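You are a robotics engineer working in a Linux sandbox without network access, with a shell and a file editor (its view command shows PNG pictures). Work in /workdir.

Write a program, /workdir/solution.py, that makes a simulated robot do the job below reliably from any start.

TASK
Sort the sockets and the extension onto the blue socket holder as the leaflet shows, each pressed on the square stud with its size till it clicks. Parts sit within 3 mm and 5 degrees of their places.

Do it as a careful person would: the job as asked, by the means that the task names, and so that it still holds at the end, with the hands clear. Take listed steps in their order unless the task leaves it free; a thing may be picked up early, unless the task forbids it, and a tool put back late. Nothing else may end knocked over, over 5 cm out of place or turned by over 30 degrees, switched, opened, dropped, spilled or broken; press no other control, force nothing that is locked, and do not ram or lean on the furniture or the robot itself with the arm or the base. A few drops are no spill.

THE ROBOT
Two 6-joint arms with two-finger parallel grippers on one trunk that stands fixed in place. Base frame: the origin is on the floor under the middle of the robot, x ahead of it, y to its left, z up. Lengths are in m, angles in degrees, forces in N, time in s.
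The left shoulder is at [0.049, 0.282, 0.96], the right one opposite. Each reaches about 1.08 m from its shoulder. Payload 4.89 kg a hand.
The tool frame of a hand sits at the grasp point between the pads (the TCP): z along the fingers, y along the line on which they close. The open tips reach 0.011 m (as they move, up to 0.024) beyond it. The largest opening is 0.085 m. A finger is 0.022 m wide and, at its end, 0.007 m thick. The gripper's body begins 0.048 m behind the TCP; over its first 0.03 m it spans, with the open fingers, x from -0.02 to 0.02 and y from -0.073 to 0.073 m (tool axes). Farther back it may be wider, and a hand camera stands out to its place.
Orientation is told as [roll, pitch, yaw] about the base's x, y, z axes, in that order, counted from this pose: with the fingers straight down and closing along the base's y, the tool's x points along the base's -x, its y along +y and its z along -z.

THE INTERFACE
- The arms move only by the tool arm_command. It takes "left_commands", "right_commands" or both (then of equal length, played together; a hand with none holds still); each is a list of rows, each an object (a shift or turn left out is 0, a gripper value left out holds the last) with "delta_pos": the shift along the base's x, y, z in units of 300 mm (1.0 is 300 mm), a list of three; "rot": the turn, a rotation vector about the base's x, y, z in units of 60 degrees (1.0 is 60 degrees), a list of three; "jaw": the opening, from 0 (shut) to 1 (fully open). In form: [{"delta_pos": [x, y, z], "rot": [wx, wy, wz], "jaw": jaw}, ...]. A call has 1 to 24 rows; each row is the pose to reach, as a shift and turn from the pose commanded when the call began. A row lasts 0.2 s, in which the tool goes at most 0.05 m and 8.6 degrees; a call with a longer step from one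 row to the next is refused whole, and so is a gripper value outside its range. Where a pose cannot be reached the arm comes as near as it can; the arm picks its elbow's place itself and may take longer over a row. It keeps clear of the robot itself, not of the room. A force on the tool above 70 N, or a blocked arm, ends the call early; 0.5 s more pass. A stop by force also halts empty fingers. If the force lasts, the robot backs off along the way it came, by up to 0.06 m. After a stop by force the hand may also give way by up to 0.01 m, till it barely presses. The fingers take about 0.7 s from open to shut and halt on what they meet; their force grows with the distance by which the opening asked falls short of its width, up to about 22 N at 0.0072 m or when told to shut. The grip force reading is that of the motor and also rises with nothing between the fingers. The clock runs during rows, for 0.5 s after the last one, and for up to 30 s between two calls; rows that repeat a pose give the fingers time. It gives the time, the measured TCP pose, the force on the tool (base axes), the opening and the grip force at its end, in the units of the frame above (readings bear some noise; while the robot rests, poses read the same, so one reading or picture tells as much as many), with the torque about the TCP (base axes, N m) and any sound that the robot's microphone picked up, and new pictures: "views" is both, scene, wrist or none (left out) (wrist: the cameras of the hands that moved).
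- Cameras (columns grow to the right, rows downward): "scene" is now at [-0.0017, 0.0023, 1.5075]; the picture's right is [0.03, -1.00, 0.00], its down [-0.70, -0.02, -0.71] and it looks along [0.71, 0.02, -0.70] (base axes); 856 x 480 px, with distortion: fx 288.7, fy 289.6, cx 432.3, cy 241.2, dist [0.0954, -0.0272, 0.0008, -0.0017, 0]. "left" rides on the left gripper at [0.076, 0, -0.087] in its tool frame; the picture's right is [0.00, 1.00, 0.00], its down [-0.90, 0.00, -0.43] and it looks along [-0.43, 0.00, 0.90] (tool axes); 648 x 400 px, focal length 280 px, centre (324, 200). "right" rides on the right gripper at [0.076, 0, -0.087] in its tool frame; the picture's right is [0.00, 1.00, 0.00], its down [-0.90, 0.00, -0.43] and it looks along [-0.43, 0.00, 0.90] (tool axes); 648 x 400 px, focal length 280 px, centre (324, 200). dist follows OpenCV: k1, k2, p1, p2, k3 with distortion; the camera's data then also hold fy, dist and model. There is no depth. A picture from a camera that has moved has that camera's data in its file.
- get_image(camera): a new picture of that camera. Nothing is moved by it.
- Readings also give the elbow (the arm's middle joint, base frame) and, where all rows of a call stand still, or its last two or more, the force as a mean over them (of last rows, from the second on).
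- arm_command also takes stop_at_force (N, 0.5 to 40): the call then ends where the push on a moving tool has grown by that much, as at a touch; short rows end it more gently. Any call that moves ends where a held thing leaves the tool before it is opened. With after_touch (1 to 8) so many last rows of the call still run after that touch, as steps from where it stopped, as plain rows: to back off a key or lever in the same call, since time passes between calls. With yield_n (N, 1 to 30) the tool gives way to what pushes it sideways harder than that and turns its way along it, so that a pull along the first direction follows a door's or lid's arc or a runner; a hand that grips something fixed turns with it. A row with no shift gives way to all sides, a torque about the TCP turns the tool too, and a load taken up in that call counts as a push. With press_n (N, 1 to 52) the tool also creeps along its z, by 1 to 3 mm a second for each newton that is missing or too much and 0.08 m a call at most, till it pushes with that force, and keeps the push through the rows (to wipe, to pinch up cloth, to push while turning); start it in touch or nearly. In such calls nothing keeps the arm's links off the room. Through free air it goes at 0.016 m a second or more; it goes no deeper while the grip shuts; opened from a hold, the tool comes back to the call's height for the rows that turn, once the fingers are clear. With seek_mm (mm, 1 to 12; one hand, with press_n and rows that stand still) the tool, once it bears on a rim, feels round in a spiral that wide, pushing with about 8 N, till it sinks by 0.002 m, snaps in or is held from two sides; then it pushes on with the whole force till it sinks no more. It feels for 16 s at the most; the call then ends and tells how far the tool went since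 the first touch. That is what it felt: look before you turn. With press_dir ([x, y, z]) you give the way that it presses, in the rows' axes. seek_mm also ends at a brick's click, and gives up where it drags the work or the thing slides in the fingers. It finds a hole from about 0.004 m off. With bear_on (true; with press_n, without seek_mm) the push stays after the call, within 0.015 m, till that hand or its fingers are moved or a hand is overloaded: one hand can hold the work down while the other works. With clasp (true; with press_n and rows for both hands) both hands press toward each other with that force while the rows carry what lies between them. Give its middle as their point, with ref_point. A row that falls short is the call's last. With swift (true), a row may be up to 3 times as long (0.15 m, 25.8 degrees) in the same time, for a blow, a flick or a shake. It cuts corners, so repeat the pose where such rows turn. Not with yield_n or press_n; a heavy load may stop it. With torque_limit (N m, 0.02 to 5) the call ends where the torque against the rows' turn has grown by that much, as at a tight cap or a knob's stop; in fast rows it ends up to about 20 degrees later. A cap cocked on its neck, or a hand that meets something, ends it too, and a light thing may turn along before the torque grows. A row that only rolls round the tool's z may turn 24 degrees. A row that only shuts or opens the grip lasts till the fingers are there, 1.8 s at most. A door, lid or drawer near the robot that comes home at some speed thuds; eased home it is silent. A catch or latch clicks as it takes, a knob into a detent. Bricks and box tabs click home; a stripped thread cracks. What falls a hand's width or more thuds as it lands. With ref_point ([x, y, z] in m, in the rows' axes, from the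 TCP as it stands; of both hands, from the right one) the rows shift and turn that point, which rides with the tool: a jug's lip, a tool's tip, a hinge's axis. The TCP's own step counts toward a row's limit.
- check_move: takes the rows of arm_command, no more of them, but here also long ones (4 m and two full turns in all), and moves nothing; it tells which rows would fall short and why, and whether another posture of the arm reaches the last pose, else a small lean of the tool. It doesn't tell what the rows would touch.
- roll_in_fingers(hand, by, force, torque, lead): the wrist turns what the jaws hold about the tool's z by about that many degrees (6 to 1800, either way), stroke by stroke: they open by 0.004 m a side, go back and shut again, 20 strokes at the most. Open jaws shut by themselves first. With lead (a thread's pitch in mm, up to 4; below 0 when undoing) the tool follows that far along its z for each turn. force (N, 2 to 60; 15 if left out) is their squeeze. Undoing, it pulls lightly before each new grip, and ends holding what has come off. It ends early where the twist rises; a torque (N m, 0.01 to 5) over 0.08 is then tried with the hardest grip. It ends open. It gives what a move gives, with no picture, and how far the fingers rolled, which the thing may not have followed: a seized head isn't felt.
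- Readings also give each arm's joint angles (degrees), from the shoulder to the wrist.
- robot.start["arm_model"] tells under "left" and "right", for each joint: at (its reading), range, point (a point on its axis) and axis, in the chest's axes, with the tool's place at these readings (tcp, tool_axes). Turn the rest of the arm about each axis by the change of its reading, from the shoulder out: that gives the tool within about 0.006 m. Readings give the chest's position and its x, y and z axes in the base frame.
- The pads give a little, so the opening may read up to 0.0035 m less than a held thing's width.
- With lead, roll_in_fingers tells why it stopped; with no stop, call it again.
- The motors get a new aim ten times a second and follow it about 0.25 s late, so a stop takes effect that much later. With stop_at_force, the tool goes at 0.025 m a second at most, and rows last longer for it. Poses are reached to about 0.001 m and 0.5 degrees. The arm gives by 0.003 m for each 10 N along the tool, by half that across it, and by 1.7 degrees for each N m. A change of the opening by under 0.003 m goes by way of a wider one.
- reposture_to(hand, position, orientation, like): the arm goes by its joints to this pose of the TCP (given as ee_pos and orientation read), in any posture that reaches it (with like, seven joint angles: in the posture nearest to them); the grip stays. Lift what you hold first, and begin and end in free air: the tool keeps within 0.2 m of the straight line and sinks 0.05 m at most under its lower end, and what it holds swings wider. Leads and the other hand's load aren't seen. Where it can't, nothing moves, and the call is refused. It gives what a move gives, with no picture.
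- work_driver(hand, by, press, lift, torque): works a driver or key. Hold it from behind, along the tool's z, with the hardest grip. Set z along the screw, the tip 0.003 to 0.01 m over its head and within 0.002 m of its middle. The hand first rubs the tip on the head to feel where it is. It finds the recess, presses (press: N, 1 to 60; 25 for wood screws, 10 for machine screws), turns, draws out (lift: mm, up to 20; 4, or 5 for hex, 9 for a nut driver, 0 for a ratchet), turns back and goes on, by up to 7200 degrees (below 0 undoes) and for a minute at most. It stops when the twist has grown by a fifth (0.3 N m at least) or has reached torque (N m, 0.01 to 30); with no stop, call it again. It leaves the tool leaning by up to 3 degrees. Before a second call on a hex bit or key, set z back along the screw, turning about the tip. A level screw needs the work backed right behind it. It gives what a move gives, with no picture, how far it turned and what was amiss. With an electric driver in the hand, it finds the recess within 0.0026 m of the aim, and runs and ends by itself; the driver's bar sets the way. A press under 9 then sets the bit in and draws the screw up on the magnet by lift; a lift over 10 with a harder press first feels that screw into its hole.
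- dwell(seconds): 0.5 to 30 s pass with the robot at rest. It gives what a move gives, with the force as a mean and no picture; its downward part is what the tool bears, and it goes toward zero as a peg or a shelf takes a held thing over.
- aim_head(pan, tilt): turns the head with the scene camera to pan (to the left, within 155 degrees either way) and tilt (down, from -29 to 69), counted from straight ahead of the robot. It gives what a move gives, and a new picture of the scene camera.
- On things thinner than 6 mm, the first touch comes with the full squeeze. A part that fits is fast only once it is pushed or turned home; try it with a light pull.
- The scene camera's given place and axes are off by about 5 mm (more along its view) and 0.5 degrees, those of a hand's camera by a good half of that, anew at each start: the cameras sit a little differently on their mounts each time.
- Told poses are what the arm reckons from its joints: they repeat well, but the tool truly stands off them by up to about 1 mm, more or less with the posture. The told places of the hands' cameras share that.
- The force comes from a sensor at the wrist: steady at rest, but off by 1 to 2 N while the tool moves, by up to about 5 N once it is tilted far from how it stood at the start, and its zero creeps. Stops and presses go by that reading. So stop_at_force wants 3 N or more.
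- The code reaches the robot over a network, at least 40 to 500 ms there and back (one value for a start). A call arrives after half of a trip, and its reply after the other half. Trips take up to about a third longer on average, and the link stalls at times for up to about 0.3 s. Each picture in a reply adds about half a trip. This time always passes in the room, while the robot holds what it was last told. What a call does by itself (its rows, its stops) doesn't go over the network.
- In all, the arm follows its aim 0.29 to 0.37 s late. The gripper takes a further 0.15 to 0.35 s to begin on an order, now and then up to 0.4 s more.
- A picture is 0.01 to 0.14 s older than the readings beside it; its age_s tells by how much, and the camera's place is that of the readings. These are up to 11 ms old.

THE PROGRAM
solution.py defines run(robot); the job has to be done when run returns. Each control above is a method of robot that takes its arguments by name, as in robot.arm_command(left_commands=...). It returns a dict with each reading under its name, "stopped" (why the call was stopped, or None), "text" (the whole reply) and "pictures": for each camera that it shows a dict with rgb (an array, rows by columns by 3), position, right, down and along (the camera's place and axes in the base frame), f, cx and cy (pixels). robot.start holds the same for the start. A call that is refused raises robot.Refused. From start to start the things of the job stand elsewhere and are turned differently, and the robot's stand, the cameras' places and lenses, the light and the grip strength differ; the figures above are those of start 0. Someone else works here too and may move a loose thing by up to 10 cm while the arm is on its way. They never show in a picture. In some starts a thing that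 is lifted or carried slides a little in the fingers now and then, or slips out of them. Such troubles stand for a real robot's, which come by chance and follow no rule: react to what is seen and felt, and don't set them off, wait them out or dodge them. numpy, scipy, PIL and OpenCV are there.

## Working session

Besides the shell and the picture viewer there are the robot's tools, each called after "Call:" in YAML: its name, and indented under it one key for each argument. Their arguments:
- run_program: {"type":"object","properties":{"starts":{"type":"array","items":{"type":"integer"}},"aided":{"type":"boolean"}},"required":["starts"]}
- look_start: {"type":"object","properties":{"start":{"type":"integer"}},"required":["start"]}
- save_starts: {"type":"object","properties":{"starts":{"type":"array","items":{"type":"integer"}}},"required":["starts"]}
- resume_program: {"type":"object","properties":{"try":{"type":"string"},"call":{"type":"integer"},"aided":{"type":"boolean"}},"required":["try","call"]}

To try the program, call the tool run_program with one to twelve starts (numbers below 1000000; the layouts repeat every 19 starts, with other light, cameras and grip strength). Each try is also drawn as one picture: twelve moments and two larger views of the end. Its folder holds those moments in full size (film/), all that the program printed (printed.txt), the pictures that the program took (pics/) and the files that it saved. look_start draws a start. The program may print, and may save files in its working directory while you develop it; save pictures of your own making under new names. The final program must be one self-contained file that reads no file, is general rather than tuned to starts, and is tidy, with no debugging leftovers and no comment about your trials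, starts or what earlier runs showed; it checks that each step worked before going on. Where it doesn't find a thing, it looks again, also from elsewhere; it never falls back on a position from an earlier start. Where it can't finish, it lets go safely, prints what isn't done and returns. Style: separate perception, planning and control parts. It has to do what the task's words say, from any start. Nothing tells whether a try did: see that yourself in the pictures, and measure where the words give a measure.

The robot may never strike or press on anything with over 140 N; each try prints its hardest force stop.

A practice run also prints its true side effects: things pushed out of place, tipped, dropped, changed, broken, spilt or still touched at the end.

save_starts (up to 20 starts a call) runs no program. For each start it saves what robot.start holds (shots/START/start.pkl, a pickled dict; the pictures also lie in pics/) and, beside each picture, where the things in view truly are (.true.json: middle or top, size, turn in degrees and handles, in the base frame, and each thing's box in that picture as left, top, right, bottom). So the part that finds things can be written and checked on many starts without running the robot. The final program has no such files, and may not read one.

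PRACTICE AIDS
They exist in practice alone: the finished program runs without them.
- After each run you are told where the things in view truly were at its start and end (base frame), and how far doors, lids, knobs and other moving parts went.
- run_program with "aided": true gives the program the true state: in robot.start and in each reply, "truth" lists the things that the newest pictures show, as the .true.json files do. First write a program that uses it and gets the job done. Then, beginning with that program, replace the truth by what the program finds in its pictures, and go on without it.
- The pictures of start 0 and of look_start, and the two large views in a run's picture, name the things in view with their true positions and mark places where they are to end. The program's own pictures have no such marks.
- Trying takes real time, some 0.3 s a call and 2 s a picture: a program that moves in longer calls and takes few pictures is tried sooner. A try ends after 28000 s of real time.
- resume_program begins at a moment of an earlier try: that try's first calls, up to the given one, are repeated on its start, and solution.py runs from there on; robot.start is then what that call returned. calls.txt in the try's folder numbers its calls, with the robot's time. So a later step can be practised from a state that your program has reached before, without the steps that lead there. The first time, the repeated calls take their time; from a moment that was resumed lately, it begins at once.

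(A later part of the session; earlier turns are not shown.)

```bash
cd /workdir && cat src/60_job.py
```

```text
# ======================================================================================
# The job
# ======================================================================================

class Scout:
    """Takes the cameras about and keeps the map up to date."""
    SURVEY = ((0.05, 0.11), (-0.10, 0.11), (-0.26, 0.11), (-0.26, 0.33), (-0.10, 0.33), (0.05, 0.33))
    WIDE_SURVEY = ((0.15, 0.22), (-0.02, 0.02), (-0.18, 0.02), (-0.36, 0.12),
                   (-0.36, 0.40), (-0.18, 0.46), (0.02, 0.46))

    def __init__(self, robot, hands, bench):
        self.robot, self.hands, self.bench = robot, hands, bench
        self.finds = []          # where the part at hand has been found so far

    def look_from(self, arm, place, height, yaw=0.0, tilt=15.0):
        arm.opening = FULL_OPENING
        pose = Pose(np.array([place[0], place[1], self.bench.height + height]), yaw, tilt)
        with suppress(FellShort):
            self.hands.go(arm, within_reach(self.bench, arm.side, pose))
        return arm.look()

    def survey(self, arm, stops=SURVEY, turn=0.0):
        """Views of this hand's half of the bench."""
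        sign = 1 if arm.side == "left" else -1
        return [self.look_from(arm, self.bench.holder.foot + (dx, sign * dy, 0), 0.19, sign * turn) for dx, dy in stops]

    # ---- the holder -------------------------------------------------------------------

    def find_bench(self):
        """Find the holder and the leaflets with the head's camera; gives its view."""
        self.hands.park()
        for pan, tilt in ((0, 45), (15, 52), (-15, 52), (0, 35)):
            view = View(self.robot.aim_head(pan=pan, tilt=tilt)["pictures"]["scene"])
            holder = find_holder([view], BENCH_HEIGHTS)
            if holder:
                self.bench.holder, self.bench.leaflets = holder, find_leaflets(view, holder.foot[2])
                if self.bench.leaflets:
                    break
        if self.bench.holder is None:
            raise Trouble("the holder isn't to be seen")
        return view

    def calibrate(self, arm):
        """Find how a hand's camera sits, from views of the holder at several turns of the hand."""
        bench = self.bench
        for back in (0.06, 0.12, 0.0, 0.06):
            views = [self.look_from(arm, bench.holder.foot - (back, 0, 0), 0.24, tilt=8)]
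            guess = find_holder(views, BENCH_HEIGHTS, bench.holder.foot)
            if guess is None:
                self.find_bench()
                continue
            bench.holder = guess
            views += [self.look_from(arm, guess.foot, 0.15, yaw, tilt) for yaw, tilt in ((-55, 0), (0, -8), (55, 0))]
            guess = find_holder(views, guess.foot[2] + np.array([-0.015, 0.015]), guess.foot) or guess
            share, holder, mount = fit_holder(views, guess, reaches=(10, 8, 5, 3, 2, 2), calibrate=True)
            if share >= 0.75:
                bench.holder, arm.holder, arm.mount = holder, holder, mount
                return
        raise Trouble(f"the {arm.side} hand's camera doesn't make the holder out")

    def track_holder(self, arm, view, held=()):
        """Bring the holder's place up to date from a hand's view; tell whether that worked."""
        bench = self.bench

        def fit(guess, reaches):
            return fit_holder([view], guess, [*held, *replace(bench, holder=guess).outlines()], reaches)[:2]

        fits = [fit(arm.holder, (2.5, 2, 2))]
        if fits[0][0] < 0.85:
            fits += [fit(bench.holder, reaches) for reaches in ((4, 3, 2), (8, 5, 3, 2))]
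        if max(share for share, _ in fits) < 0.6:
            guess = find_holder([view], [bench.height] * 2, bench.holder.foot, held)
            fits += [fit(guess, (10, 8, 5, 3, 2))] if guess else []
        share, holder = max(fits, key=lambda fitted: fitted[0])
        if share >= 0.6:
            bench.holder = arm.holder = holder
        return share >= 0.6

    def refind_holder(self):
        arm = self.hands.nearer(self.bench.holder.foot)
        for back, yaw in ((0.03, 0), (0.10, 0), (0.0, 50), (0.0, -50)):
            if self.track_holder(arm, self.look_from(arm, self.bench.holder.foot - (back, 0, 0), 0.24, yaw, 0)):
                return
        raise Trouble("the holder isn't to be seen from above")

    # ---- the parts --------------------------------------------------------------------

    def note_standing(self, views):
        """Map anew the parts that stand on the bench; gives the views' colours."""
        bench, looks = self.bench, [Tints(view, self.bench.height) for view in views]
        for kind, part in list(bench.loose.items()):
            if not part.tipped:
                bench.forget(kind, part.foot)
        kinds = [kind for kind in LEAFLET_ORDER if kind not in bench.parts()]
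        bench.loose.update({kind: Frame(foot) for kind, foot in find_standing(looks, bench, kinds, WORK_AREA).items()})
        return looks

    def map_bench(self):
        bench, head_view, views = self.bench, self.find_bench(), []
        for arm in self.hands.arms.values():
            self.calibrate(arm)
            bench.leaflets = find_leaflets(head_view, bench.height) or bench.leaflets
            views += self.survey(arm)
        looks = self.note_standing(views)
        bench.leaflets = [fit_leaflet(looks, leaflet) for leaflet in bench.leaflets]
        bench.clutter = find_clutter(looks, bench)
        bench.known_wood = [*bench.holder.points(rectangle_edges((0, 0), HOLDER_SIZE, 0, 0.02)[0]),
                            *(part.foot for part in bench.loose.values())]

    def refresh(self):
        self.refind_holder()
        self.note_standing([view for arm in self.hands.arms.values() for view in self.survey(arm)])

    def examine(self, kind, place):
        """Look at a place from close by; gives how well the part matches something there, and its frame."""
        arm = self.hands.nearer(place)
        views = [self.look_from(arm, place, LOOK_HEIGHT, yaw, tilt) for yaw, tilt in ((-65, 0), (0, 8), (65, 0))]
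        if self.bench.off_holder(place) < 0.12:
            self.track_holder(arm, views[1])
        return identify(views, self.bench, kind, place)

    def places_to_look(self, kind):
        """Where a part was last, then likely places round there, then likely ones all over the bench."""
        near, views = self.bench.last_seen.get(kind), []
        if near is not None:
            yield near
            views += [self.look_from(self.hands.nearer(near), near + (dx, dy, 0), 0.19, yaw)
                      for dx, dy, yaw in ((-0.06, 0, 0), (0, 0.07, -35), (0, -0.07, 35), (-0.16, 0, 0))]
            yield from likely_places(views, self.bench, kind, area_round(near, 0.18))[:2]
        for stops, turn in ((self.SURVEY, 0.0), (self.WIDE_SURVEY, 25.0)):
            views += [view for arm in self.hands.arms.values() for view in self.survey(arm, stops, turn)]
            yield from likely_places(views, self.bench, kind, WORK_AREA)[:3]

    def search(self, kind):
        """Put a part on the map, however it stands or lies. A find that led nowhere before counts for less."""
        for place in self.places_to_look(kind):
            score, part = self.examine(kind, place)
            if score > 0.7 * GOOD_MATCH and apart(part.middle(kind), place) > 0.035:
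                score, part = self.examine(kind, part.middle(kind))
            if score * 0.8 ** sum(apart(part.middle(kind), find) < 0.004 for find in self.finds) > GOOD_MATCH:
                self.bench.loose[kind] = part
                self.finds.append(part.middle(kind))
                return
        raise Hopeless("it isn't to be seen on the bench")

    def sits(self, kind):
        """Whether a part is seen on its stud, from where the hand is or else from three sides."""
        arm = self.hands.working
        for yaw in (None, 0, 50, -50):
            view = arm.look() if yaw is None else self.look_from(arm, self.bench.seat(kind).foot, 0.16, yaw, 0)
            self.track_holder(arm, view)
            seat = self.bench.seat(kind)
            part = measure_standing(view, kind, seat)
            if part and np.linalg.norm(part.foot - seat.foot) < min(0.003, 0.065 * kind.height):
                return True
        return False

    @staticmethod
    def watch_grip(arm, view, grip):
        """The grip as this view shows it now."""
        tool = arm.measured_pose()
        closing = spokes(tool.yaw + 90)
        expected = Frame(arm.point(grip.foot), tool.yaw - grip.twist, (grip.tilt - tool.tilt) * closing)
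        part = measure_held(view, grip.kind, expected, closing)
        if part is None:
            raise Trouble("it isn't seen to be straight in the fingers")
        grip = replace(grip, foot=arm.in_tool(part.foot), tilt=tool.tilt + part.lean @ closing,
                       twist=grip.twist + wrap(expected.yaw - part.yaw, 360 / grip.kind.corners))
        arm.load.points = arm.in_tool(part.points(grip.kind.skin))
        return grip


class Job:
    STEPS = 14               # for one part, at the most
    # From how far before its stud and how high over it a hand with a part looks for the holder, in turn.
    LOOKS_FROM = ((0, 0.02), (0, 0.06), (0, 0.09), (0, 0.13), (0.08, 0.13), (0.16, 0.13), (0, 0.09), (0, 0.13))
    ENTERED = 0.0033         # a foot this far below a stud's top has slipped over it

    def __init__(self, robot):
        self.bench = Bench()
        self.hands = Hands(robot, self.bench)
        self.scout = Scout(robot, self.hands, self.bench)

    # ---- taking up and setting down ---------------------------------------------------

    def hover(self, kind, away):
        """Go over a standing part and measure it; gives the plan for it, None if there is none."""
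        bench = self.bench
        plan = plan_part(bench, kind, away=away)
        for turn in (0, 40) if plan else ():
            arm, guess = self.hands.arms[plan.side], bench.loose[kind]
            arm.opening = plan.grip.width + 0.03
            pose = plan.grip.pose(guess.foot, np.clip(plan.yaw, -60, 60) - np.copysign(turn, plan.yaw))
            self.hands.go(arm, within_reach(bench, arm.side, pose.at_height(bench.height + LOOK_HEIGHT)))
            view = arm.look()
            part = measure_standing(view, kind, guess)
            if part and not band_denies([view], bench, kind, part):
                bench.loose[kind] = part
                return plan_part(bench, kind, [arm.side], away)
        if plan:
            bench.forget(kind, bench.loose[kind].foot)
            raise Trouble("it isn't where it was")

    def reach_down(self, arm, goal):
        """Bring the open fingers down round a part."""
        if arm.lower(goal.at[2], force=6):
            if arm.pose.at[2] > goal.at[2] + 0.004:
                self.bench.failed_poses.append(goal)
                raise Blocked("the hand met something on its way down")
            arm.move(arm.pose.shifted(0.002 * UP))

    def pick(self, arm, plan):
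        """Close the fingers on a standing part; gives the grip as it came out."""
        kind, part = plan.grip.kind, self.bench.loose[plan.grip.kind]
        goal = plan.grip.pose(part.foot, plan.yaw)
        arm.opening = plan.grip.width + PICK_PLAY
        above = goal.at_height(self.bench.height + LOOK_HEIGHT)
        self.bench.forget(kind, part.foot)
        arm.move(above)
        arm.settle(above, plan.grip.foot)
        self.reach_down(arm, goal)
        part = measure_standing(arm.look(), kind, part, 0.004)
        if part is None:
            self.bench.failed_poses.append(goal)
            raise Trouble("it isn't between the fingers")
        arm.grasp(kind, part, plan.grip.width)
        tool = arm.measured_pose()
        grip = replace(plan.grip, foot=arm.in_tool(part.foot) * (1, 0, 1), tilt=tool.tilt, twist=tool.yaw - part.yaw)
        return self.scout.watch_grip(arm, arm.look(), grip)

    def set_down(self, arm, goal, opening):
        """Lower the load in this pose till it bears, and let go of it."""
        self.hands.go_over(arm, goal)
        if not arm.touch_down(goal.at[2]) or arm.pose.at[2] > goal.at[2] + 0.016:
            self.bench.failed_poses.append(goal)
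            raise Blocked("it didn't come to rest on the bench")
        arm.release(opening)
        self.hands.lift(arm)

    def stand_on(self, arm, grip, spot, yaw):
        """Stand a held part on a spot of the bench."""
        self.hands.go_over(arm, grip.pose(spot, yaw))
        grip = self.scout.watch_grip(arm, arm.look(), grip)
        self.set_down(arm, grip.pose(spot, yaw), grip.width + PICK_PLAY)
        self.bench.loose[grip.kind] = Frame(spot, yaw - grip.twist)

    def rescue(self, kind):
        """Stand a fallen part up, or lay it where that can be done; tell whether there is a way."""
        bench, plan = self.bench, plan_rescue(self.bench, kind)
        if plan is None:
            return False
        arm, part = self.hands.arms[plan.side], bench.loose[kind]
        arm.opening = plan.width + plan.play
        self.hands.go_over(arm, plan.take)
        bench.forget(kind, part.middle(kind))
        arm.move(plan.take.at_height(bench.height + LOOK_HEIGHT))
        self.reach_down(arm, plan.take)
        bench.failed_poses.append(plan.take)
        arm.grasp(kind, plan.held, plan.width)
        self.set_down(arm, plan.leave, plan.width + plan.play)
        bench.forget(kind, plan.outcome.middle(kind))
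        return True

    # ---- onto the stud ----------------------------------------------------------------

    def over_stud(self, grip, yaw, gap):
        return grip.pose(self.bench.seat(grip.kind).foot + (STUD_TOP - SEAT + gap) * UP, yaw)

    def depth(self, arm, grip):
        """How far the held part's foot is below the studs' tops."""
        return self.bench.height + STUD_TOP - arm.point(grip.foot)[2]

    def aim(self, arm, grip, hole):
        """The tool's yaw at which a hole with this turn suits the stud; None if the hand has no room."""
        costs = seating_costs(self.bench, grip, least_room=-0.001)[arm.side]
        yaw, cost = seating_yaw(costs, grip.twist + self.bench.holder.yaw + hole)
        return yaw if cost < 100 else None

    def look_down(self, arm, grip):
        """Measure the held part and the holder; gives the grip and whether the holder was seen."""
        view = arm.look()
        grip = self.scout.watch_grip(arm, view, grip)
        held = arm.point(grip.foot) + ring(grip.kind.radius + 0.002, (0, grip.kind.height))
        return grip, self.scout.track_holder(arm, view, [held])

    def bring(self, arm, grip, hole):
        """Carry a part over its stud, wherever the holder is by now; gives the grip and the tool's yaw."""
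        for back, gap in self.LOOKS_FROM:
            yaw, before = self.aim(arm, grip, hole), self.bench.seat(grip.kind).foot
            if yaw is None:
                return grip, None
            self.hands.go_over(arm, self.over_stud(grip, yaw, gap).shifted((-back, 0, 0)))
            grip, seen = self.look_down(arm, grip)
            if seen and not back and apart(self.bench.seat(grip.kind).foot, before) < 0.008:
                return grip, self.aim(arm, grip, hole)
        raise Blocked("the holder isn't to be seen from above")

    def approach(self, arm, grip, hole):
        """Bring a part to just over its stud; gives the grip and the tool's yaw, None where it can't be done."""
        bench = self.bench
        for chances in (2, 1, 0):
            grip, yaw = self.bring(arm, grip, hole)
            if yaw is None:
                break
            start, before = self.over_stud(grip, yaw, 0.009), bench.seat(grip.kind).foot
            self.hands.go_over(arm, start)
            if not arm.lower(start.at[2], force=6):
                grip, seen = self.look_down(arm, grip)
                if (seen or not chances) and apart(bench.seat(grip.kind).foot, before) < 0.004:
                    return grip, yaw + wrap(grip.twist + bench.holder.yaw + hole - yaw, 90)
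        return grip, None

    def try_on(self, arm, grip, yaw, seek):
        """Lower a part on its stud at this yaw of the tool; gives how deep its foot went."""
        arm.settle(self.over_stud(grip, yaw, 0.003), grip.foot)
        arm.clicked = False
        arm.lower(arm.pose.at[2] - 0.009, force=5, step=0.001)
        if seek and self.depth(arm, grip) < self.ENTERED:
            arm.seek()
        return self.depth(arm, grip)

    def press_home(self, arm, grip):
        """Push a part that has slipped over its stud down till it clicks; tell whether it is home."""
        for force in (22, 32, 40):
            if not arm.clicked:
                arm.lower(arm.pose.at[2] + self.depth(arm, grip) - (STUD_TOP - SEAT) - 0.012, force, step=0.0015)
        return arm.clicked or self.depth(arm, self.scout.watch_grip(arm, arm.look(), grip)) > STUD_TOP - SEAT - 0.001

    def seat(self, arm, grip):
        """Put a held part on its stud; gives the grip and whether the part is home."""
        bench = self.bench
        depths = {hole: -abs(wrap(grip.twist + bench.holder.yaw + hole, 90)) for hole in grip.kind.holes}
        for seek in (False, False, True):
            for hole in sorted(depths, key=depths.get, reverse=True):
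                grip, yaw = self.approach(arm, grip, hole)
                if yaw is not None:
                    depths[hole] = self.try_on(arm, grip, yaw, seek)
                    if depths[hole] > self.ENTERED and self.press_home(arm, grip):
                        return grip, True
        return grip, False

    def press_top(self, kind):
        """Right a part that leans on its stud and press it home, by its top; tell whether there is a way."""
        bench, plan = self.bench, plan_press(self.bench, kind)
        if plan is None:
            return False
        arm, part = self.hands.arms[plan.side], bench.loose[kind]
        aside = (part.axes[:, 2] - UP) * kind.height
        start = self.over_stud(plan.grip, plan.yaw, 0.012).shifted(aside)
        arm.opening = plan.grip.width
        self.hands.go_over(arm, start)
        bench.forget(kind, part.foot)
        arm.move(start)
        if not arm.lower(start.at[2] - 0.028, force=6, step=0.002):
            raise Trouble("the fingers didn't meet its top")
        arm.drag(-aside)
        arm.lower(start.at[2] - 0.036, force=25, step=0.0015)
        bench.seated.append(kind)
        self.free_hand()
        self.verify(kind)
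        return True

    # ---- one part ---------------------------------------------------------------------

    def carry(self, kind, away=None):
        """Take a standing part to its stud or to a better spot; tell whether there is a way."""
        bench, plan = self.bench, self.hover(kind, away)
        if plan is None:
            return False
        arm, home = self.hands.arms[plan.side], bench.loose[kind].foot
        grip = self.pick(arm, plan)
        if plan.spot is not None:
            self.stand_on(arm, grip, plan.spot, plan.spot_yaw)
            return True
        grip, pressed = self.seat(arm, grip)
        if not pressed:
            self.stand_on(arm, grip, home, plan.yaw)
            bench.failed_poses.append(plan.grip.pose(home, plan.yaw))
            raise Trouble("it didn't go on its stud")
        arm.release(grip.width + RELEASE_PLAY)
        bench.seated.append(kind)
        self.hands.lift(arm)
        self.verify(kind)
        return True

    def verify(self, kind):
        if not self.scout.sits(kind):
            print(f"{kind.name}: it isn't seen on its stud")
            self.bench.seated.remove(kind)
            self.bench.forget(kind, self.bench.seat(kind).foot)

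    def make_room(self, kind):
        """Move the nearest of the standing parts round this one aside."""
        place = self.bench.loose[kind].middle(kind)
        gaps = {other: apart(part.foot, place) for other, part in self.bench.loose.items()
                if other != kind and not part.tipped}
        if not any(self.carry(other, place) for other in sorted(gaps, key=gaps.get) if gaps[other] < 0.12):
            raise Hopeless("no hand gets at it")

    def advance(self, kind):
        """Bring a part one step nearer to its stud."""
        if kind not in self.bench.loose:
            self.scout.search(kind)
        if self.bench.on_stud(kind):
            step = self.press_top
        else:
            step = self.rescue if self.bench.loose[kind].tipped else self.carry
        if not step(kind):
            self.make_room(kind)

    def note(self, trouble):
        if isinstance(trouble, Dropped):
            self.bench.forget(trouble.kind, trouble.place)

    def free_hand(self):
        """After a mishap, put back what the working hand still holds and take it up clear of the bench."""
        arm = self.hands.working
        for _ in range(4 if arm else 0):
            try:
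                if arm.load:
                    load = arm.load
                    self.hands.go_over(arm, load.origin)
                    arm.touch_down(load.origin.at[2])
                    arm.release(load.opening)
                self.hands.lift(arm)
                return
            except Trouble as trouble:
                self.note(trouble)

    def sort_in(self, kind):
        self.scout.finds.clear()
        for _ in range(self.STEPS):
            try:
                if kind in self.bench.seated:
                    return
                self.advance(kind)
            except Trouble as trouble:
                print(f"{kind.name}: {trouble}")
                self.note(trouble)
                self.free_hand()
                if isinstance(trouble, Hopeless):
                    return
                with suppress(Trouble):
                    if isinstance(trouble, FellShort):
                        self.hands.park()
                    if isinstance(trouble, Blocked):
                        self.scout.refresh()

    def run(self):
        try:
            self.hands.clear_the_view()
            self.scout.map_bench()
            for kind in LEAFLET_ORDER:
                self.sort_in(kind)
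            for kind in LEAFLET_ORDER:
                if kind in self.bench.seated:
                    self.verify(kind)
                self.sort_in(kind)
        except Trouble as trouble:
            print(trouble)
        finally:
            self.free_hand()
            with suppress(Trouble):
                self.hands.park()
        undone = [kind.name for kind in LEAFLET_ORDER if kind not in self.bench.seated]
        print(f"Not on the holder: {', '.join(undone)}." if undone else "All parts are on their studs.")


def run(robot):
    Job(robot).run()
```

Call:
run_program:
  starts: [52,56,57,60,66,67,68,69,70,71]

```text
start 52: the program ran to its end; ended at 1601 s after 646 calls; force stops 0; side effects: none; picture: runs/021_start52/film.png
truly, at the start (base frame, m): socket holder middle [0.749, -0.077, 0.753], turned -90.0 degrees; banded short socket middle [0.687, -0.277, 0.759], turned 93.0 degrees; banded short socket middle [0.778, 0.198, 0.759], turned 144.0 degrees; banded short socket middle [0.761, -0.321, 0.759], turned -123.0 degrees; banded short socket middle [0.8, 0.123, 0.759], turned 75.0 degrees; banded short socket middle [0.85, -0.105, 0.759], turned -74.0 degrees; banded short socket middle [0.601, 0.04, 0.759], turned 42.0 degrees; banded short socket middle [0.624, -0.044, 0.759], turned -30.0 degrees; banded deep socket middle [0.655, 0.182, 0.778], turned -167.0 degrees; banded deep socket middle [0.704, -0.353, 0.778], turned -174.0 degrees; banded deep socket middle [0.903, 0.249, 0.778], turned -112.0 degrees; banded deep socket middle [0.924, -0.329, 0.778], turned -7.0 degrees; banded short extension middle [0.771, 0.265, 0.777], turned -80.0 degrees; maxi fuse middle [0.666, -0.53, 0.765], turned -90.0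 degrees; maxi fuse middle [0.712, -0.53, 0.765], turned -90.0 degrees; maxi fuse middle [0.758, -0.53, 0.765], turned -90.0 degrees
truly, at the end (base frame, m): socket holder middle [0.75, -0.077, 0.753], turned -90.0 degrees; banded short socket middle [0.724, 0.055, 0.775], turned 89.0 degrees; banded short socket middle [0.725, 0.011, 0.775], turned 1.0 degrees; banded short socket middle [0.725, -0.033, 0.775], turned -90.0 degrees; banded short socket middle [0.725, -0.077, 0.775], turned 89.0 degrees; banded short socket middle [0.725, -0.121, 0.775], turned -88.0 degrees; banded short socket middle [0.726, -0.165, 0.775], turned 90.0 degrees; banded short socket middle [0.726, -0.209, 0.775], turned 180.0 degrees; banded deep socket middle [0.789, 0.047, 0.794], turned -180.0 degrees; banded deep socket middle [0.79, -0.015, 0.794], turned -90.0 degrees; banded deep socket middle [0.79, -0.077, 0.794], turned -178.0 degrees; banded deep socket middle [0.79, -0.139, 0.794], turned -1.0 degrees; banded short extension middle [0.791, -0.201, 0.794], turned -89.0 degrees; maxi fuse middle [0.666, -0.53, 0.765], turned -90.0 degrees; clear panel lid middle [0.612, -0.73, 0.77], turned -90.0 degrees; maxi fuse middle [0.712, -0.53, 0.765], turned -90.0 degrees
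[646] All parts are on their studs.
snaps 12 tries 29 seeks 0 slides 0 faults 0 lay lay up up lay up real 1831

start 56: the program ran to its end; ended at 1033 s after 460 calls; force stops 0; side effects: none; picture: runs/021_start56/film.png
truly, at the start (base frame, m): socket holder middle [0.755, 0.077, 0.753], turned -86.0 degrees; banded short socket middle [0.631, 0.151, 0.759], turned -179.0 degrees; banded short socket middle [0.631, 0.384, 0.759], turned -1.0 degrees; banded short socket middle [0.812, -0.154, 0.759], turned 51.0 degrees; banded short socket middle [0.596, 0.028, 0.759], turned -169.0 degrees; banded short socket middle [0.606, -0.214, 0.759], turned 152.0 degrees; banded short socket middle [0.579, 0.236, 0.759], turned 178.0 degrees; banded short socket middle [0.628, -0.051, 0.759], turned -137.0 degrees; banded deep socket middle [0.636, 0.242, 0.778], turned 89.0 degrees; banded deep socket middle [0.744, -0.173, 0.778], turned -37.0 degrees; banded deep socket middle [0.983, 0.319, 0.778], turned 70.0 degrees; banded deep socket middle [0.872, -0.016, 0.778], turned -143.0 degrees; banded short extension middle [0.632, 0.432, 0.777], turned 22.0 degrees; maxi fuse middle [0.712, -0.43, 0.765], turned -90.0 degrees; maxi fuse middle [0.758, -0.43, 0.765], turned -90.0 degrees; maxi fuse middle [0.666, -0.43, 0.765], turned -90.0 degrees
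truly, at the end (base frame, m): socket holder middle [0.755, 0.077, 0.753], turned -86.0 degrees; banded short socket middle [0.72, 0.206, 0.775], turned -175.0 degrees; banded short socket middle [0.723, 0.162, 0.775], turned 4.0 degrees; banded short socket middle [0.727, 0.118, 0.775], turned -175.0 degrees; banded short socket middle [0.73, 0.075, 0.775], turned -176.0 degrees; banded short socket middle [0.734, 0.031, 0.775], turned 94.0 degrees; banded short socket middle [0.737, -0.013, 0.775], turned 94.0 degrees; banded short socket middle [0.741, -0.057, 0.775], turned -86.0 degrees; banded deep socket middle [0.785, 0.203, 0.794], turned 95.0 degrees; banded deep socket middle [0.79, 0.141, 0.794], turned -86.0 degrees; banded deep socket middle [0.795, 0.08, 0.794], turned 95.0 degrees; banded deep socket middle [0.8, 0.018, 0.795], turned -85.0 degrees; banded short extension middle [0.805, -0.044, 0.794], turned 4.0 degrees; clear panel lid middle [0.612, -0.63, 0.77], turned -90.0 degrees; maxi fuse middle [0.666, -0.43, 0.765], turned -90.0 degrees; maxi fuse middle [0.712, -0.43, 0.765], turned -90.0 degrees
[460] All parts are on their studs.
snaps 12 tries 21 seeks 0 slides 1 faults 0 up up real 1224

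start 57: the program ran to its end; ended at 1058 s after 495 calls; force stops 0; side effects: none; picture: runs/021_start57/film.png
truly, at the start (base frame, m): socket holder middle [0.81, 0.116, 0.753], turned 174.0 degrees; banded short socket middle [0.74, -0.195, 0.759], turned -131.0 degrees; banded short socket middle [0.903, 0.399, 0.759], turned 26.0 degrees; banded short socket middle [0.769, -0.113, 0.759], turned 163.0 degrees; banded short socket middle [0.666, 0.29, 0.759], turned -152.0 degrees; banded short socket middle [0.87, -0.023, 0.759], turned -122.0 degrees; banded short socket middle [0.694, 0.338, 0.759], turned -178.0 degrees; banded short socket middle [0.759, -0.306, 0.759], turned 89.0 degrees; banded deep socket middle [0.922, 0.326, 0.778], turned 28.0 degrees; banded deep socket middle [0.812, -0.279, 0.778], turned 81.0 degrees; banded deep socket middle [0.849, 0.352, 0.778], turned -108.0 degrees; banded deep socket middle [0.783, -0.001, 0.778], turned -19.0 degrees; banded short extension middle [0.753, 0.282, 0.777], turned 82.0 degrees
truly, at the end (base frame, m): socket holder middle [0.81, 0.117, 0.753], turned 174.0 degrees; banded short socket middle [0.944, 0.127, 0.775], turned 173.0 degrees; banded short socket middle [0.9, 0.132, 0.775], turned 85.0 degrees; banded short socket middle [0.857, 0.137, 0.775], turned 85.0 degrees; banded short socket middle [0.813, 0.141, 0.775], turned -96.0 degrees; banded short socket middle [0.769, 0.146, 0.775], turned 174.0 degrees; banded short socket middle [0.725, 0.151, 0.775], turned 174.0 degrees; banded short socket middle [0.682, 0.155, 0.775], turned 83.0 degrees; banded deep socket middle [0.929, 0.064, 0.794], turned -6.0 degrees; banded deep socket middle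 [0.868, 0.07, 0.794], turned 84.0 degrees; banded deep socket middle [0.806, 0.077, 0.794], turned -96.0 degrees; banded deep socket middle [0.744, 0.083, 0.794], turned -6.0 degrees; banded short extension middle [0.683, 0.09, 0.794], turned 84.0 degrees; clear panel lid middle [0.712, -0.63, 0.77], turned -90.0 degrees
[469] socket 10: it isn't seen on its stud
[495] All parts are on their studs.
snaps 12 tries 23 seeks 2 slides 0 faults 0 lay up top real 1290

start 60: the program ran to its end; ended at 1913 s after 868 calls; force stops 0; side effects: none; picture: runs/021_start60/film.png
truly, at the start (base frame, m): socket holder middle [0.775, -0.044, 0.753], turned -91.0 degrees; banded short socket middle [0.665, -0.253, 0.759], turned -17.0 degrees; banded short socket middle [0.637, 0.054, 0.759], turned -94.0 degrees; banded short socket middle [0.715, -0.304, 0.759], turned 16.0 degrees; banded short socket middle [0.641, 0.208, 0.759], turned -37.0 degrees; banded short socket middle [0.935, -0.281, 0.759], turned 136.0 degrees; banded short socket middle [0.841, 0.244, 0.759], turned -180.0 degrees; banded short socket middle [0.644, -0.156, 0.759], turned -108.0 degrees; banded deep socket middle [0.738, 0.182, 0.778], turned 28.0 degrees; banded deep socket middle [0.801, -0.288, 0.778], turned -32.0 degrees; banded deep socket middle [0.911, -0.063, 0.778], turned 51.0 degrees; banded deep socket middle [1.037, -0.275, 0.778], turned -154.0 degrees; banded short extension middle [0.933, 0.127, 0.777], turned -50.0 degrees; maxi fuse middle [0.716, -0.53, 0.765], turned -90.0 degrees; maxi fuse middle [0.762, -0.53, 0.765], turned -90.0 degrees; maxi fuse middle [0.808, -0.53, 0.765], turned -90.0 degrees
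truly, at the end (base frame, m): socket holder middle [0.775, -0.044, 0.753], turned -91.0 degrees; banded short socket middle [0.753, 0.089, 0.775], turned -2.0 degrees; banded short socket middle [0.752, 0.045, 0.775], turned -91.0 degrees; banded short socket middle [0.751, 0.001, 0.775], turned 89.0 degrees; banded short socket middle [0.75, -0.043, 0.775], turned -2.0 degrees; banded short socket middle [0.749, -0.087, 0.775], turned -91.0 degrees; banded short socket middle [0.748, -0.131, 0.775], turned 88.0 degrees; banded short socket middle [0.747, -0.175, 0.775], turned 178.0 degrees; banded deep socket middle [0.818, 0.079, 0.795], turned -1.0 degrees; banded deep socket middle [0.817, 0.017, 0.795], turned -91.0 degrees; banded deep socket middle [0.816, -0.044, 0.795], turned 89.0 degrees; banded deep socket middle [1.037, -0.275, 0.778], turned -154.0 degrees; banded short extension middle [0.812, -0.169, 0.794], turned -92.0 degrees; maxi fuse middle [0.716, -0.53, 0.765], turned -90.0 degrees; clear panel lid middle [0.662, -0.73, 0.77], turned -90.0 degrees; maxi fuse middle [0.762, -0.53, 0.765], turned -90.0 degrees
[142] deep socket 21: it isn't between the fingers
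[156] deep socket 21: it isn't between the fingers
[170] deep socket 21: it isn't between the fingers
[184] deep socket 21: it isn't between the fingers
[219] deep socket 21: it isn't between the fingers
[233] deep socket 21: it isn't between the fingers
[357] deep socket 21: it isn't to be seen on the bench
[607] deep socket 21: it isn't between the fingers
[621] deep socket 21: it isn't between the fingers
[635] deep socket 21: it isn't between the fingers
[663] deep socket 21: it isn't between the fingers
[729] deep socket 21: it isn't between the fingers
[853] deep socket 21: it isn't to be seen on the bench
[868] Not on the holder: deep socket 21.
snaps 11 tries 19 seeks 0 slides 0 faults 0 real 1863

start 66: the program ran to its end; ended at 1319 s after 599 calls; force stops 0; side effects: none; picture: runs/021_start66/film.png
truly, at the start (base frame, m): socket holder middle [0.653, 0.05, 0.753], turned -91.0 degrees; banded short socket middle [0.533, -0.197, 0.759], turned 60.0 degrees; banded short socket middle [0.597, 0.266, 0.759], turned -5.0 degrees; banded short socket middle [0.846, -0.304, 0.759], turned -168.0 degrees; banded short socket middle [0.9, 0.312, 0.759], turned 99.0 degrees; banded short socket middle [0.761, -0.215, 0.759], turned -63.0 degrees; banded short socket middle [0.578, 0.339, 0.759], turned 11.0 degrees; banded short socket middle [0.496, -0.072, 0.759], turned 32.0 degrees; banded deep socket middle [0.737, 0.322, 0.778], turned -7.0 degrees; banded deep socket middle [0.665, -0.172, 0.778], turned 10.0 degrees; banded deep socket middle [0.762, 0.202, 0.778], turned -117.0 degrees; banded deep socket middle [0.732, -0.269, 0.778], turned -171.0 degrees; banded short extension middle [0.479, 0.168, 0.777], turned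 -45.0 degrees; maxi fuse middle [0.566, -0.43, 0.765], turned -90.0 degrees; maxi fuse middle [0.612, -0.43, 0.765], turned -90.0 degrees; maxi fuse middle [0.658, -0.43, 0.765], turned -90.0 degrees
truly, at the end (base frame, m): socket holder middle [0.653, 0.049, 0.753], turned -92.0 degrees; banded short socket middle [0.631, 0.182, 0.775], turned 88.0 degrees; banded short socket middle [0.63, 0.138, 0.775], turned -3.0 degrees; banded short socket middle [0.629, 0.094, 0.775], turned -92.0 degrees; banded short socket middle [0.628, 0.05, 0.775], turned 178.0 degrees; banded short socket middle [0.626, 0.006, 0.775], turned -91.0 degrees; banded short socket middle [0.625, -0.038, 0.775], turned -92.0 degrees; banded short socket middle [0.624, -0.082, 0.775], turned 88.0 degrees; banded deep socket middle [0.696, 0.172, 0.795], turned -3.0 degrees; banded deep socket middle [0.694, 0.11, 0.794], turned 88.0 degrees; banded deep socket middle [0.693, 0.048, 0.794], turned 178.0 degrees; banded deep socket middle [0.691, -0.014, 0.794], turned -92.0 degrees; banded short extension middle [0.689, -0.076, 0.794], turned -92.0 degrees; clear panel lid middle [0.512, -0.63, 0.77], turned -90.0 degrees; maxi fuse middle [0.566, -0.43, 0.765], turned -90.0 degrees; maxi fuse middle [0.612, -0.43, 0.765], turned -90.0 degrees
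[599] All parts are on their studs.
snaps 12 tries 22 seeks 0 slides 1 faults 0 lay up up lay up real 1549

start 67: the program ran to its end; ended at 941 s after 478 calls; force stops 0; side effects: none; picture: runs/021_start67/film.png
truly, at the start (base frame, m): socket holder middle [0.754, -0.065, 0.753], turned -87.0 degrees; banded short socket middle [0.866, -0.227, 0.759], turned 173.0 degrees; banded short socket middle [0.745, 0.162, 0.759], turned -3.0 degrees; banded short socket middle [0.563, -0.108, 0.759], turned 115.0 degrees; banded short socket middle [0.583, -0.241, 0.759], turned 164.0 degrees; banded short socket middle [0.674, -0.301, 0.759], turned 17.0 degrees; banded short socket middle [0.841, 0.248, 0.759], turned 137.0 degrees; banded short socket middle [0.574, -0.388, 0.759], turned -53.0 degrees; banded deep socket middle [0.629, 0.1, 0.778], turned 35.0 degrees; banded deep socket middle [0.653, -0.209, 0.778], turned 101.0 degrees; banded deep socket middle [0.648, -0.043, 0.778], turned 9.0 degrees; banded deep socket middle [0.788, -0.32, 0.778], turned 149.0 degrees; banded short extension middle [0.891, 0.161, 0.777], turned -112.0 degrees; maxi fuse middle [0.666, -0.58, 0.765], turned -90.0 degrees; maxi fuse middle [0.712, -0.58, 0.765], turned -90.0 degrees
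truly, at the end (base frame, m): socket holder middle [0.754, -0.065, 0.753], turned -87.0 degrees; banded short socket middle [0.723, 0.065, 0.775], turned 3.0 degrees; banded short socket middle [0.725, 0.021, 0.775], turned 2.0 degrees; banded short socket middle [0.727, -0.022, 0.775], turned -177.0 degrees; banded short socket middle [0.729, -0.066, 0.775], turned -178.0 degrees; banded short socket middle [0.731, -0.11, 0.775], turned 3.0 degrees; banded short socket middle [0.733, -0.154, 0.775], turned -178.0 degrees; banded short socket middle [0.735, -0.198, 0.775], turned 2.0 degrees; banded deep socket middle [0.788, 0.061, 0.794], turned 2.0 degrees; banded deep socket middle [0.791, -0.001, 0.794], turned -178.0 degrees; banded deep socket middle [0.794, -0.063, 0.795], turned 91.0 degrees; banded deep socket middle [0.797, -0.125, 0.795], turned -178.0 degrees; banded short extension middle [0.8, -0.187, 0.794], turned -177.0 degrees; maxi fuse middle [0.666, -0.58, 0.765], turned -90.0 degrees; maxi fuse middle [0.712, -0.58, 0.765], turned -90.0 degrees; clear panel lid middle [0.612, -0.78, 0.77], turned -90.0 degrees
[478] All parts are on their studs.
snaps 12 tries 25 seeks 0 slides 0 faults 0 up real 1150

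start 68: the program ran to its end; ended at 882 s after 415 calls; force stops 0; side effects: none; picture: runs/021_start68/film.png
truly, at the start (base frame, m): socket holder middle [0.738, 0.115, 0.753], turned -1.0 degrees; banded short socket middle [0.593, -0.104, 0.759], turned 122.0 degrees; banded short socket middle [0.625, 0.292, 0.759], turned 129.0 degrees; banded short socket middle [0.782, 0.015, 0.759], turned -61.0 degrees; banded short socket middle [0.856, 0.416, 0.759], turned -26.0 degrees; banded short socket middle [0.71, -0.167, 0.759], turned 85.0 degrees; banded short socket middle [0.746, 0.359, 0.759], turned -178.0 degrees; banded short socket middle [0.859, -0.228, 0.759], turned 47.0 degrees; banded deep socket middle [0.745, -0.076, 0.778], turned -2.0 degrees; banded deep socket middle [0.839, -0.055, 0.778], turned -80.0 degrees; banded deep socket middle [0.676, 0.23, 0.778], turned 105.0 degrees; banded deep socket middle [0.683, -0.023, 0.778], turned 10.0 degrees; banded short extension middle [0.76, 0.256, 0.777], turned 69.0 degrees; maxi fuse middle [0.666, -0.43, 0.765], turned -90.0 degrees; maxi fuse middle [0.712, -0.43, 0.765], turned -90.0 degrees
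truly, at the end (base frame, m): socket holder middle [0.738, 0.115, 0.753], turned -1.0 degrees; banded short socket middle [0.606, 0.093, 0.775], turned 179.0 degrees; banded short socket middle [0.65, 0.092, 0.775], turned 179.0 degrees; banded short socket middle [0.694, 0.091, 0.775], turned -91.0 degrees; banded short socket middle [0.738, 0.09, 0.775], turned 0.0 degrees; banded short socket middle [0.782, 0.089, 0.775], turned 180.0 degrees; banded short socket middle [0.826, 0.088, 0.775], turned 179.0 degrees; banded short socket middle [0.87, 0.087, 0.775], turned 88.0 degrees; banded deep socket middle [0.615, 0.158, 0.794], turned -1.0 degrees; banded deep socket middle [0.677, 0.156, 0.794], turned -91.0 degrees; banded deep socket middle [0.739, 0.155, 0.794], turned 89.0 degrees; banded deep socket middle [0.801, 0.154, 0.794], turned -1.0 degrees; banded short extension middle [0.863, 0.152, 0.794], turned 88.0 degrees; clear panel lid middle [0.612, -0.63, 0.77], turned -90.0 degrees; maxi fuse middle [0.666, -0.43, 0.765], turned -90.0 degrees; maxi fuse middle [0.712, -0.43, 0.765], turned -90.0 degrees
[415] All parts are on their studs.
snaps 12 tries 22 seeks 0 slides 0 faults 0 real 1126

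start 69: the program ran to its end; ended at 1026 s after 420 calls; force stops 0; side effects: none; picture: runs/021_start69/film.png
truly, at the start (base frame, m): socket holder middle [0.613, 0.104, 0.753], turned -117.0 degrees; banded short socket middle [0.729, -0.211, 0.759], turned 82.0 degrees; banded short socket middle [0.788, 0.038, 0.759], turned -155.0 degrees; banded short socket middle [0.836, 0.007, 0.759], turned -68.0 degrees; banded short socket middle [0.515, 0.348, 0.759], turned -87.0 degrees; banded short socket middle [0.648, -0.246, 0.759], turned 34.0 degrees; banded short socket middle [0.679, 0.428, 0.759], turned 29.0 degrees; banded short socket middle [0.56, -0.23, 0.759], turned -56.0 degrees; banded deep socket middle [0.625, 0.368, 0.778], turned 82.0 degrees; banded deep socket middle [0.801, -0.26, 0.778], turned 99.0 degrees; banded deep socket middle [0.568, 0.346, 0.778], turned -122.0 degrees; banded deep socket middle [0.772, -0.13, 0.778], turned 130.0 degrees; banded short extension middle [0.822, 0.161, 0.777], turned -6.0 degrees; maxi fuse middle [0.616, -0.38, 0.765], turned -90.0 degrees; maxi fuse middle [0.662, -0.38, 0.765], turned -90.0 degrees; maxi fuse middle [0.708, -0.38, 0.765], turned -90.0 degrees
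truly, at the end (base frame, m): socket holder middle [0.614, 0.104, 0.753], turned -117.0 degrees; banded short socket middle [0.652, 0.233, 0.775], turned 63.0 degrees; banded short socket middle [0.632, 0.194, 0.775], turned 152.0 degrees; banded short socket middle [0.612, 0.155, 0.775], turned -27.0 degrees; banded short socket middle [0.591, 0.116, 0.775], turned -117.0 degrees; banded short socket middle [0.571, 0.077, 0.775], turned -28.0 degrees; banded short socket middle [0.551, 0.038, 0.775], turned 62.0 degrees; banded short socket middle [0.531, -0.001, 0.775], turned -27.0 degrees; banded deep socket middle [0.706, 0.196, 0.794], turned 62.0 degrees; banded deep socket middle [0.678, 0.141, 0.794], turned 152.0 degrees; banded deep socket middle [0.65, 0.086, 0.795], turned -118.0 degrees; banded deep socket middle [0.621, 0.031, 0.794], turned 153.0 degrees; banded short extension middle [0.592, -0.024, 0.794], turned -28.0 degrees; clear panel lid middle [0.562, -0.58, 0.77], turned -90.0 degrees; maxi fuse middle [0.616, -0.38, 0.765], turned -90.0 degrees; maxi fuse middle [0.662, -0.38, 0.765], turned -90.0 degrees
[420] All parts are on their studs.
snaps 12 tries 24 seeks 0 slides 0 faults 0 real 1217

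start 70: the program ran to its end; ended at 899 s after 456 calls; force stops 0; side effects: none; picture: runs/021_start70/film.png
truly, at the start (base frame, m): socket holder middle [0.804, 0.186, 0.753], turned -92.0 degrees; banded short socket middle [0.612, 0.077, 0.759], turned -19.0 degrees; banded short socket middle [0.673, 0.135, 0.759], turned 92.0 degrees; banded short socket middle [0.765, -0.031, 0.759], turned 157.0 degrees; banded short socket middle [0.627, 0.247, 0.759], turned 176.0 degrees; banded short socket middle [0.767, -0.176, 0.759], turned 73.0 degrees; banded short socket middle [0.609, 0.145, 0.759], turned 48.0 degrees; banded short socket middle [0.752, -0.257, 0.759], turned -119.0 degrees; banded deep socket middle [0.605, 0.423, 0.778], turned 139.0 degrees; banded deep socket middle [0.827, -0.143, 0.778], turned -40.0 degrees; banded deep socket middle [0.692, 0.385, 0.778], turned 8.0 degrees; banded deep socket middle [0.762, -0.1, 0.778], turned 63.0 degrees; banded short extension middle [0.627, 0.371, 0.777], turned -131.0 degrees; maxi fuse middle [0.666, -0.38, 0.765], turned -90.0 degrees; maxi fuse middle [0.712, -0.38, 0.765], turned -90.0 degrees; maxi fuse middle [0.758, -0.38, 0.765], turned -90.0 degrees
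truly, at the end (base frame, m): socket holder middle [0.804, 0.186, 0.753], turned -92.0 degrees; banded short socket middle [0.783, 0.318, 0.775], turned -5.0 degrees; banded short socket middle [0.782, 0.274, 0.775], turned 88.0 degrees; banded short socket middle [0.78, 0.23, 0.775], turned 178.0 degrees; banded short socket middle [0.779, 0.186, 0.775], turned 178.0 degrees; banded short socket middle [0.778, 0.142, 0.775], turned 88.0 degrees; banded short socket middle [0.776, 0.098, 0.775], turned 88.0 degrees; banded short socket middle [0.775, 0.055, 0.775], turned 178.0 degrees; banded deep socket middle [0.848, 0.308, 0.794], turned 178.0 degrees; banded deep socket middle [0.846, 0.246, 0.794], turned -92.0 degrees; banded deep socket middle [0.844, 0.184, 0.794], turned 88.0 degrees; banded deep socket middle [0.842, 0.123, 0.794], turned -3.0 degrees; banded short extension middle [0.84, 0.061, 0.794], turned -92.0 degrees; clear panel lid middle [0.612, -0.58, 0.77], turned -90.0 degrees; maxi fuse middle [0.666, -0.38, 0.765], turned -90.0 degrees; maxi fuse middle [0.712, -0.38, 0.765], turned -90.0 degrees
[190] socket 12: it isn't between the fingers
[456] All parts are on their studs.
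snaps 12 tries 22 seeks 0 slides 1 faults 0 real 1124

start 71: the program ran to its end; ended at 976 s after 419 calls; force stops 0; side effects: none; picture: runs/021_start71/film.png
truly, at the start (base frame, m): socket holder middle [0.749, -0.077, 0.753], turned -90.0 degrees; banded short socket middle [0.687, -0.277, 0.759], turned 93.0 degrees; banded short socket middle [0.778, 0.198, 0.759], turned 144.0 degrees; banded short socket middle [0.761, -0.321, 0.759], turned -123.0 degrees; banded short socket middle [0.8, 0.123, 0.759], turned 75.0 degrees; banded short socket middle [0.85, -0.105, 0.759], turned -74.0 degrees; banded short socket middle [0.601, 0.04, 0.759], turned 42.0 degrees; banded short socket middle [0.624, -0.044, 0.759], turned -30.0 degrees; banded deep socket middle [0.655, 0.182, 0.778], turned -167.0 degrees; banded deep socket middle [0.704, -0.353, 0.778], turned -174.0 degrees; banded deep socket middle [0.903, 0.249, 0.778], turned -112.0 degrees; banded deep socket middle [0.924, -0.329, 0.778], turned -7.0 degrees; banded short extension middle [0.771, 0.265, 0.777], turned -80.0 degrees; maxi fuse middle [0.666, -0.53, 0.765], turned -90.0 degrees; maxi fuse middle [0.712, -0.53, 0.765], turned -90.0 degrees; maxi fuse middle [0.758, -0.53, 0.765], turned -90.0 degrees
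truly, at the end (base frame, m): socket holder middle [0.75, -0.077, 0.753], turned -90.0 degrees; banded short socket middle [0.724, 0.055, 0.775], turned 90.0 degrees; banded short socket middle [0.724, 0.011, 0.775], turned 90.0 degrees; banded short socket middle [0.724, -0.033, 0.775], turned -89.0 degrees; banded short socket middle [0.725, -0.077, 0.775], turned 90.0 degrees; banded short socket middle [0.725, -0.121, 0.775], turned -89.0 degrees; banded short socket middle [0.725, -0.165, 0.775], turned 90.0 degrees; banded short socket middle [0.725, -0.209, 0.775], turned -89.0 degrees; banded deep socket middle [0.789, 0.047, 0.794], turned -179.0 degrees; banded deep socket middle [0.789, -0.015, 0.794], turned -90.0 degrees; banded deep socket middle [0.79, -0.077, 0.794], turned -179.0 degrees; banded deep socket middle [0.79, -0.139, 0.794], turned -89.0 degrees; banded short extension middle [0.79, -0.201, 0.794], turned -179.0 degrees; maxi fuse middle [0.666, -0.53, 0.765], turned -90.0 degrees; clear panel lid middle [0.612, -0.73, 0.77], turned -90.0 degrees; maxi fuse middle [0.712, -0.53, 0.765], turned -90.0 degrees
[419] All parts are on their studs.
snaps 12 tries 24 seeks 0 slides 0 faults 0 real 1165
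```

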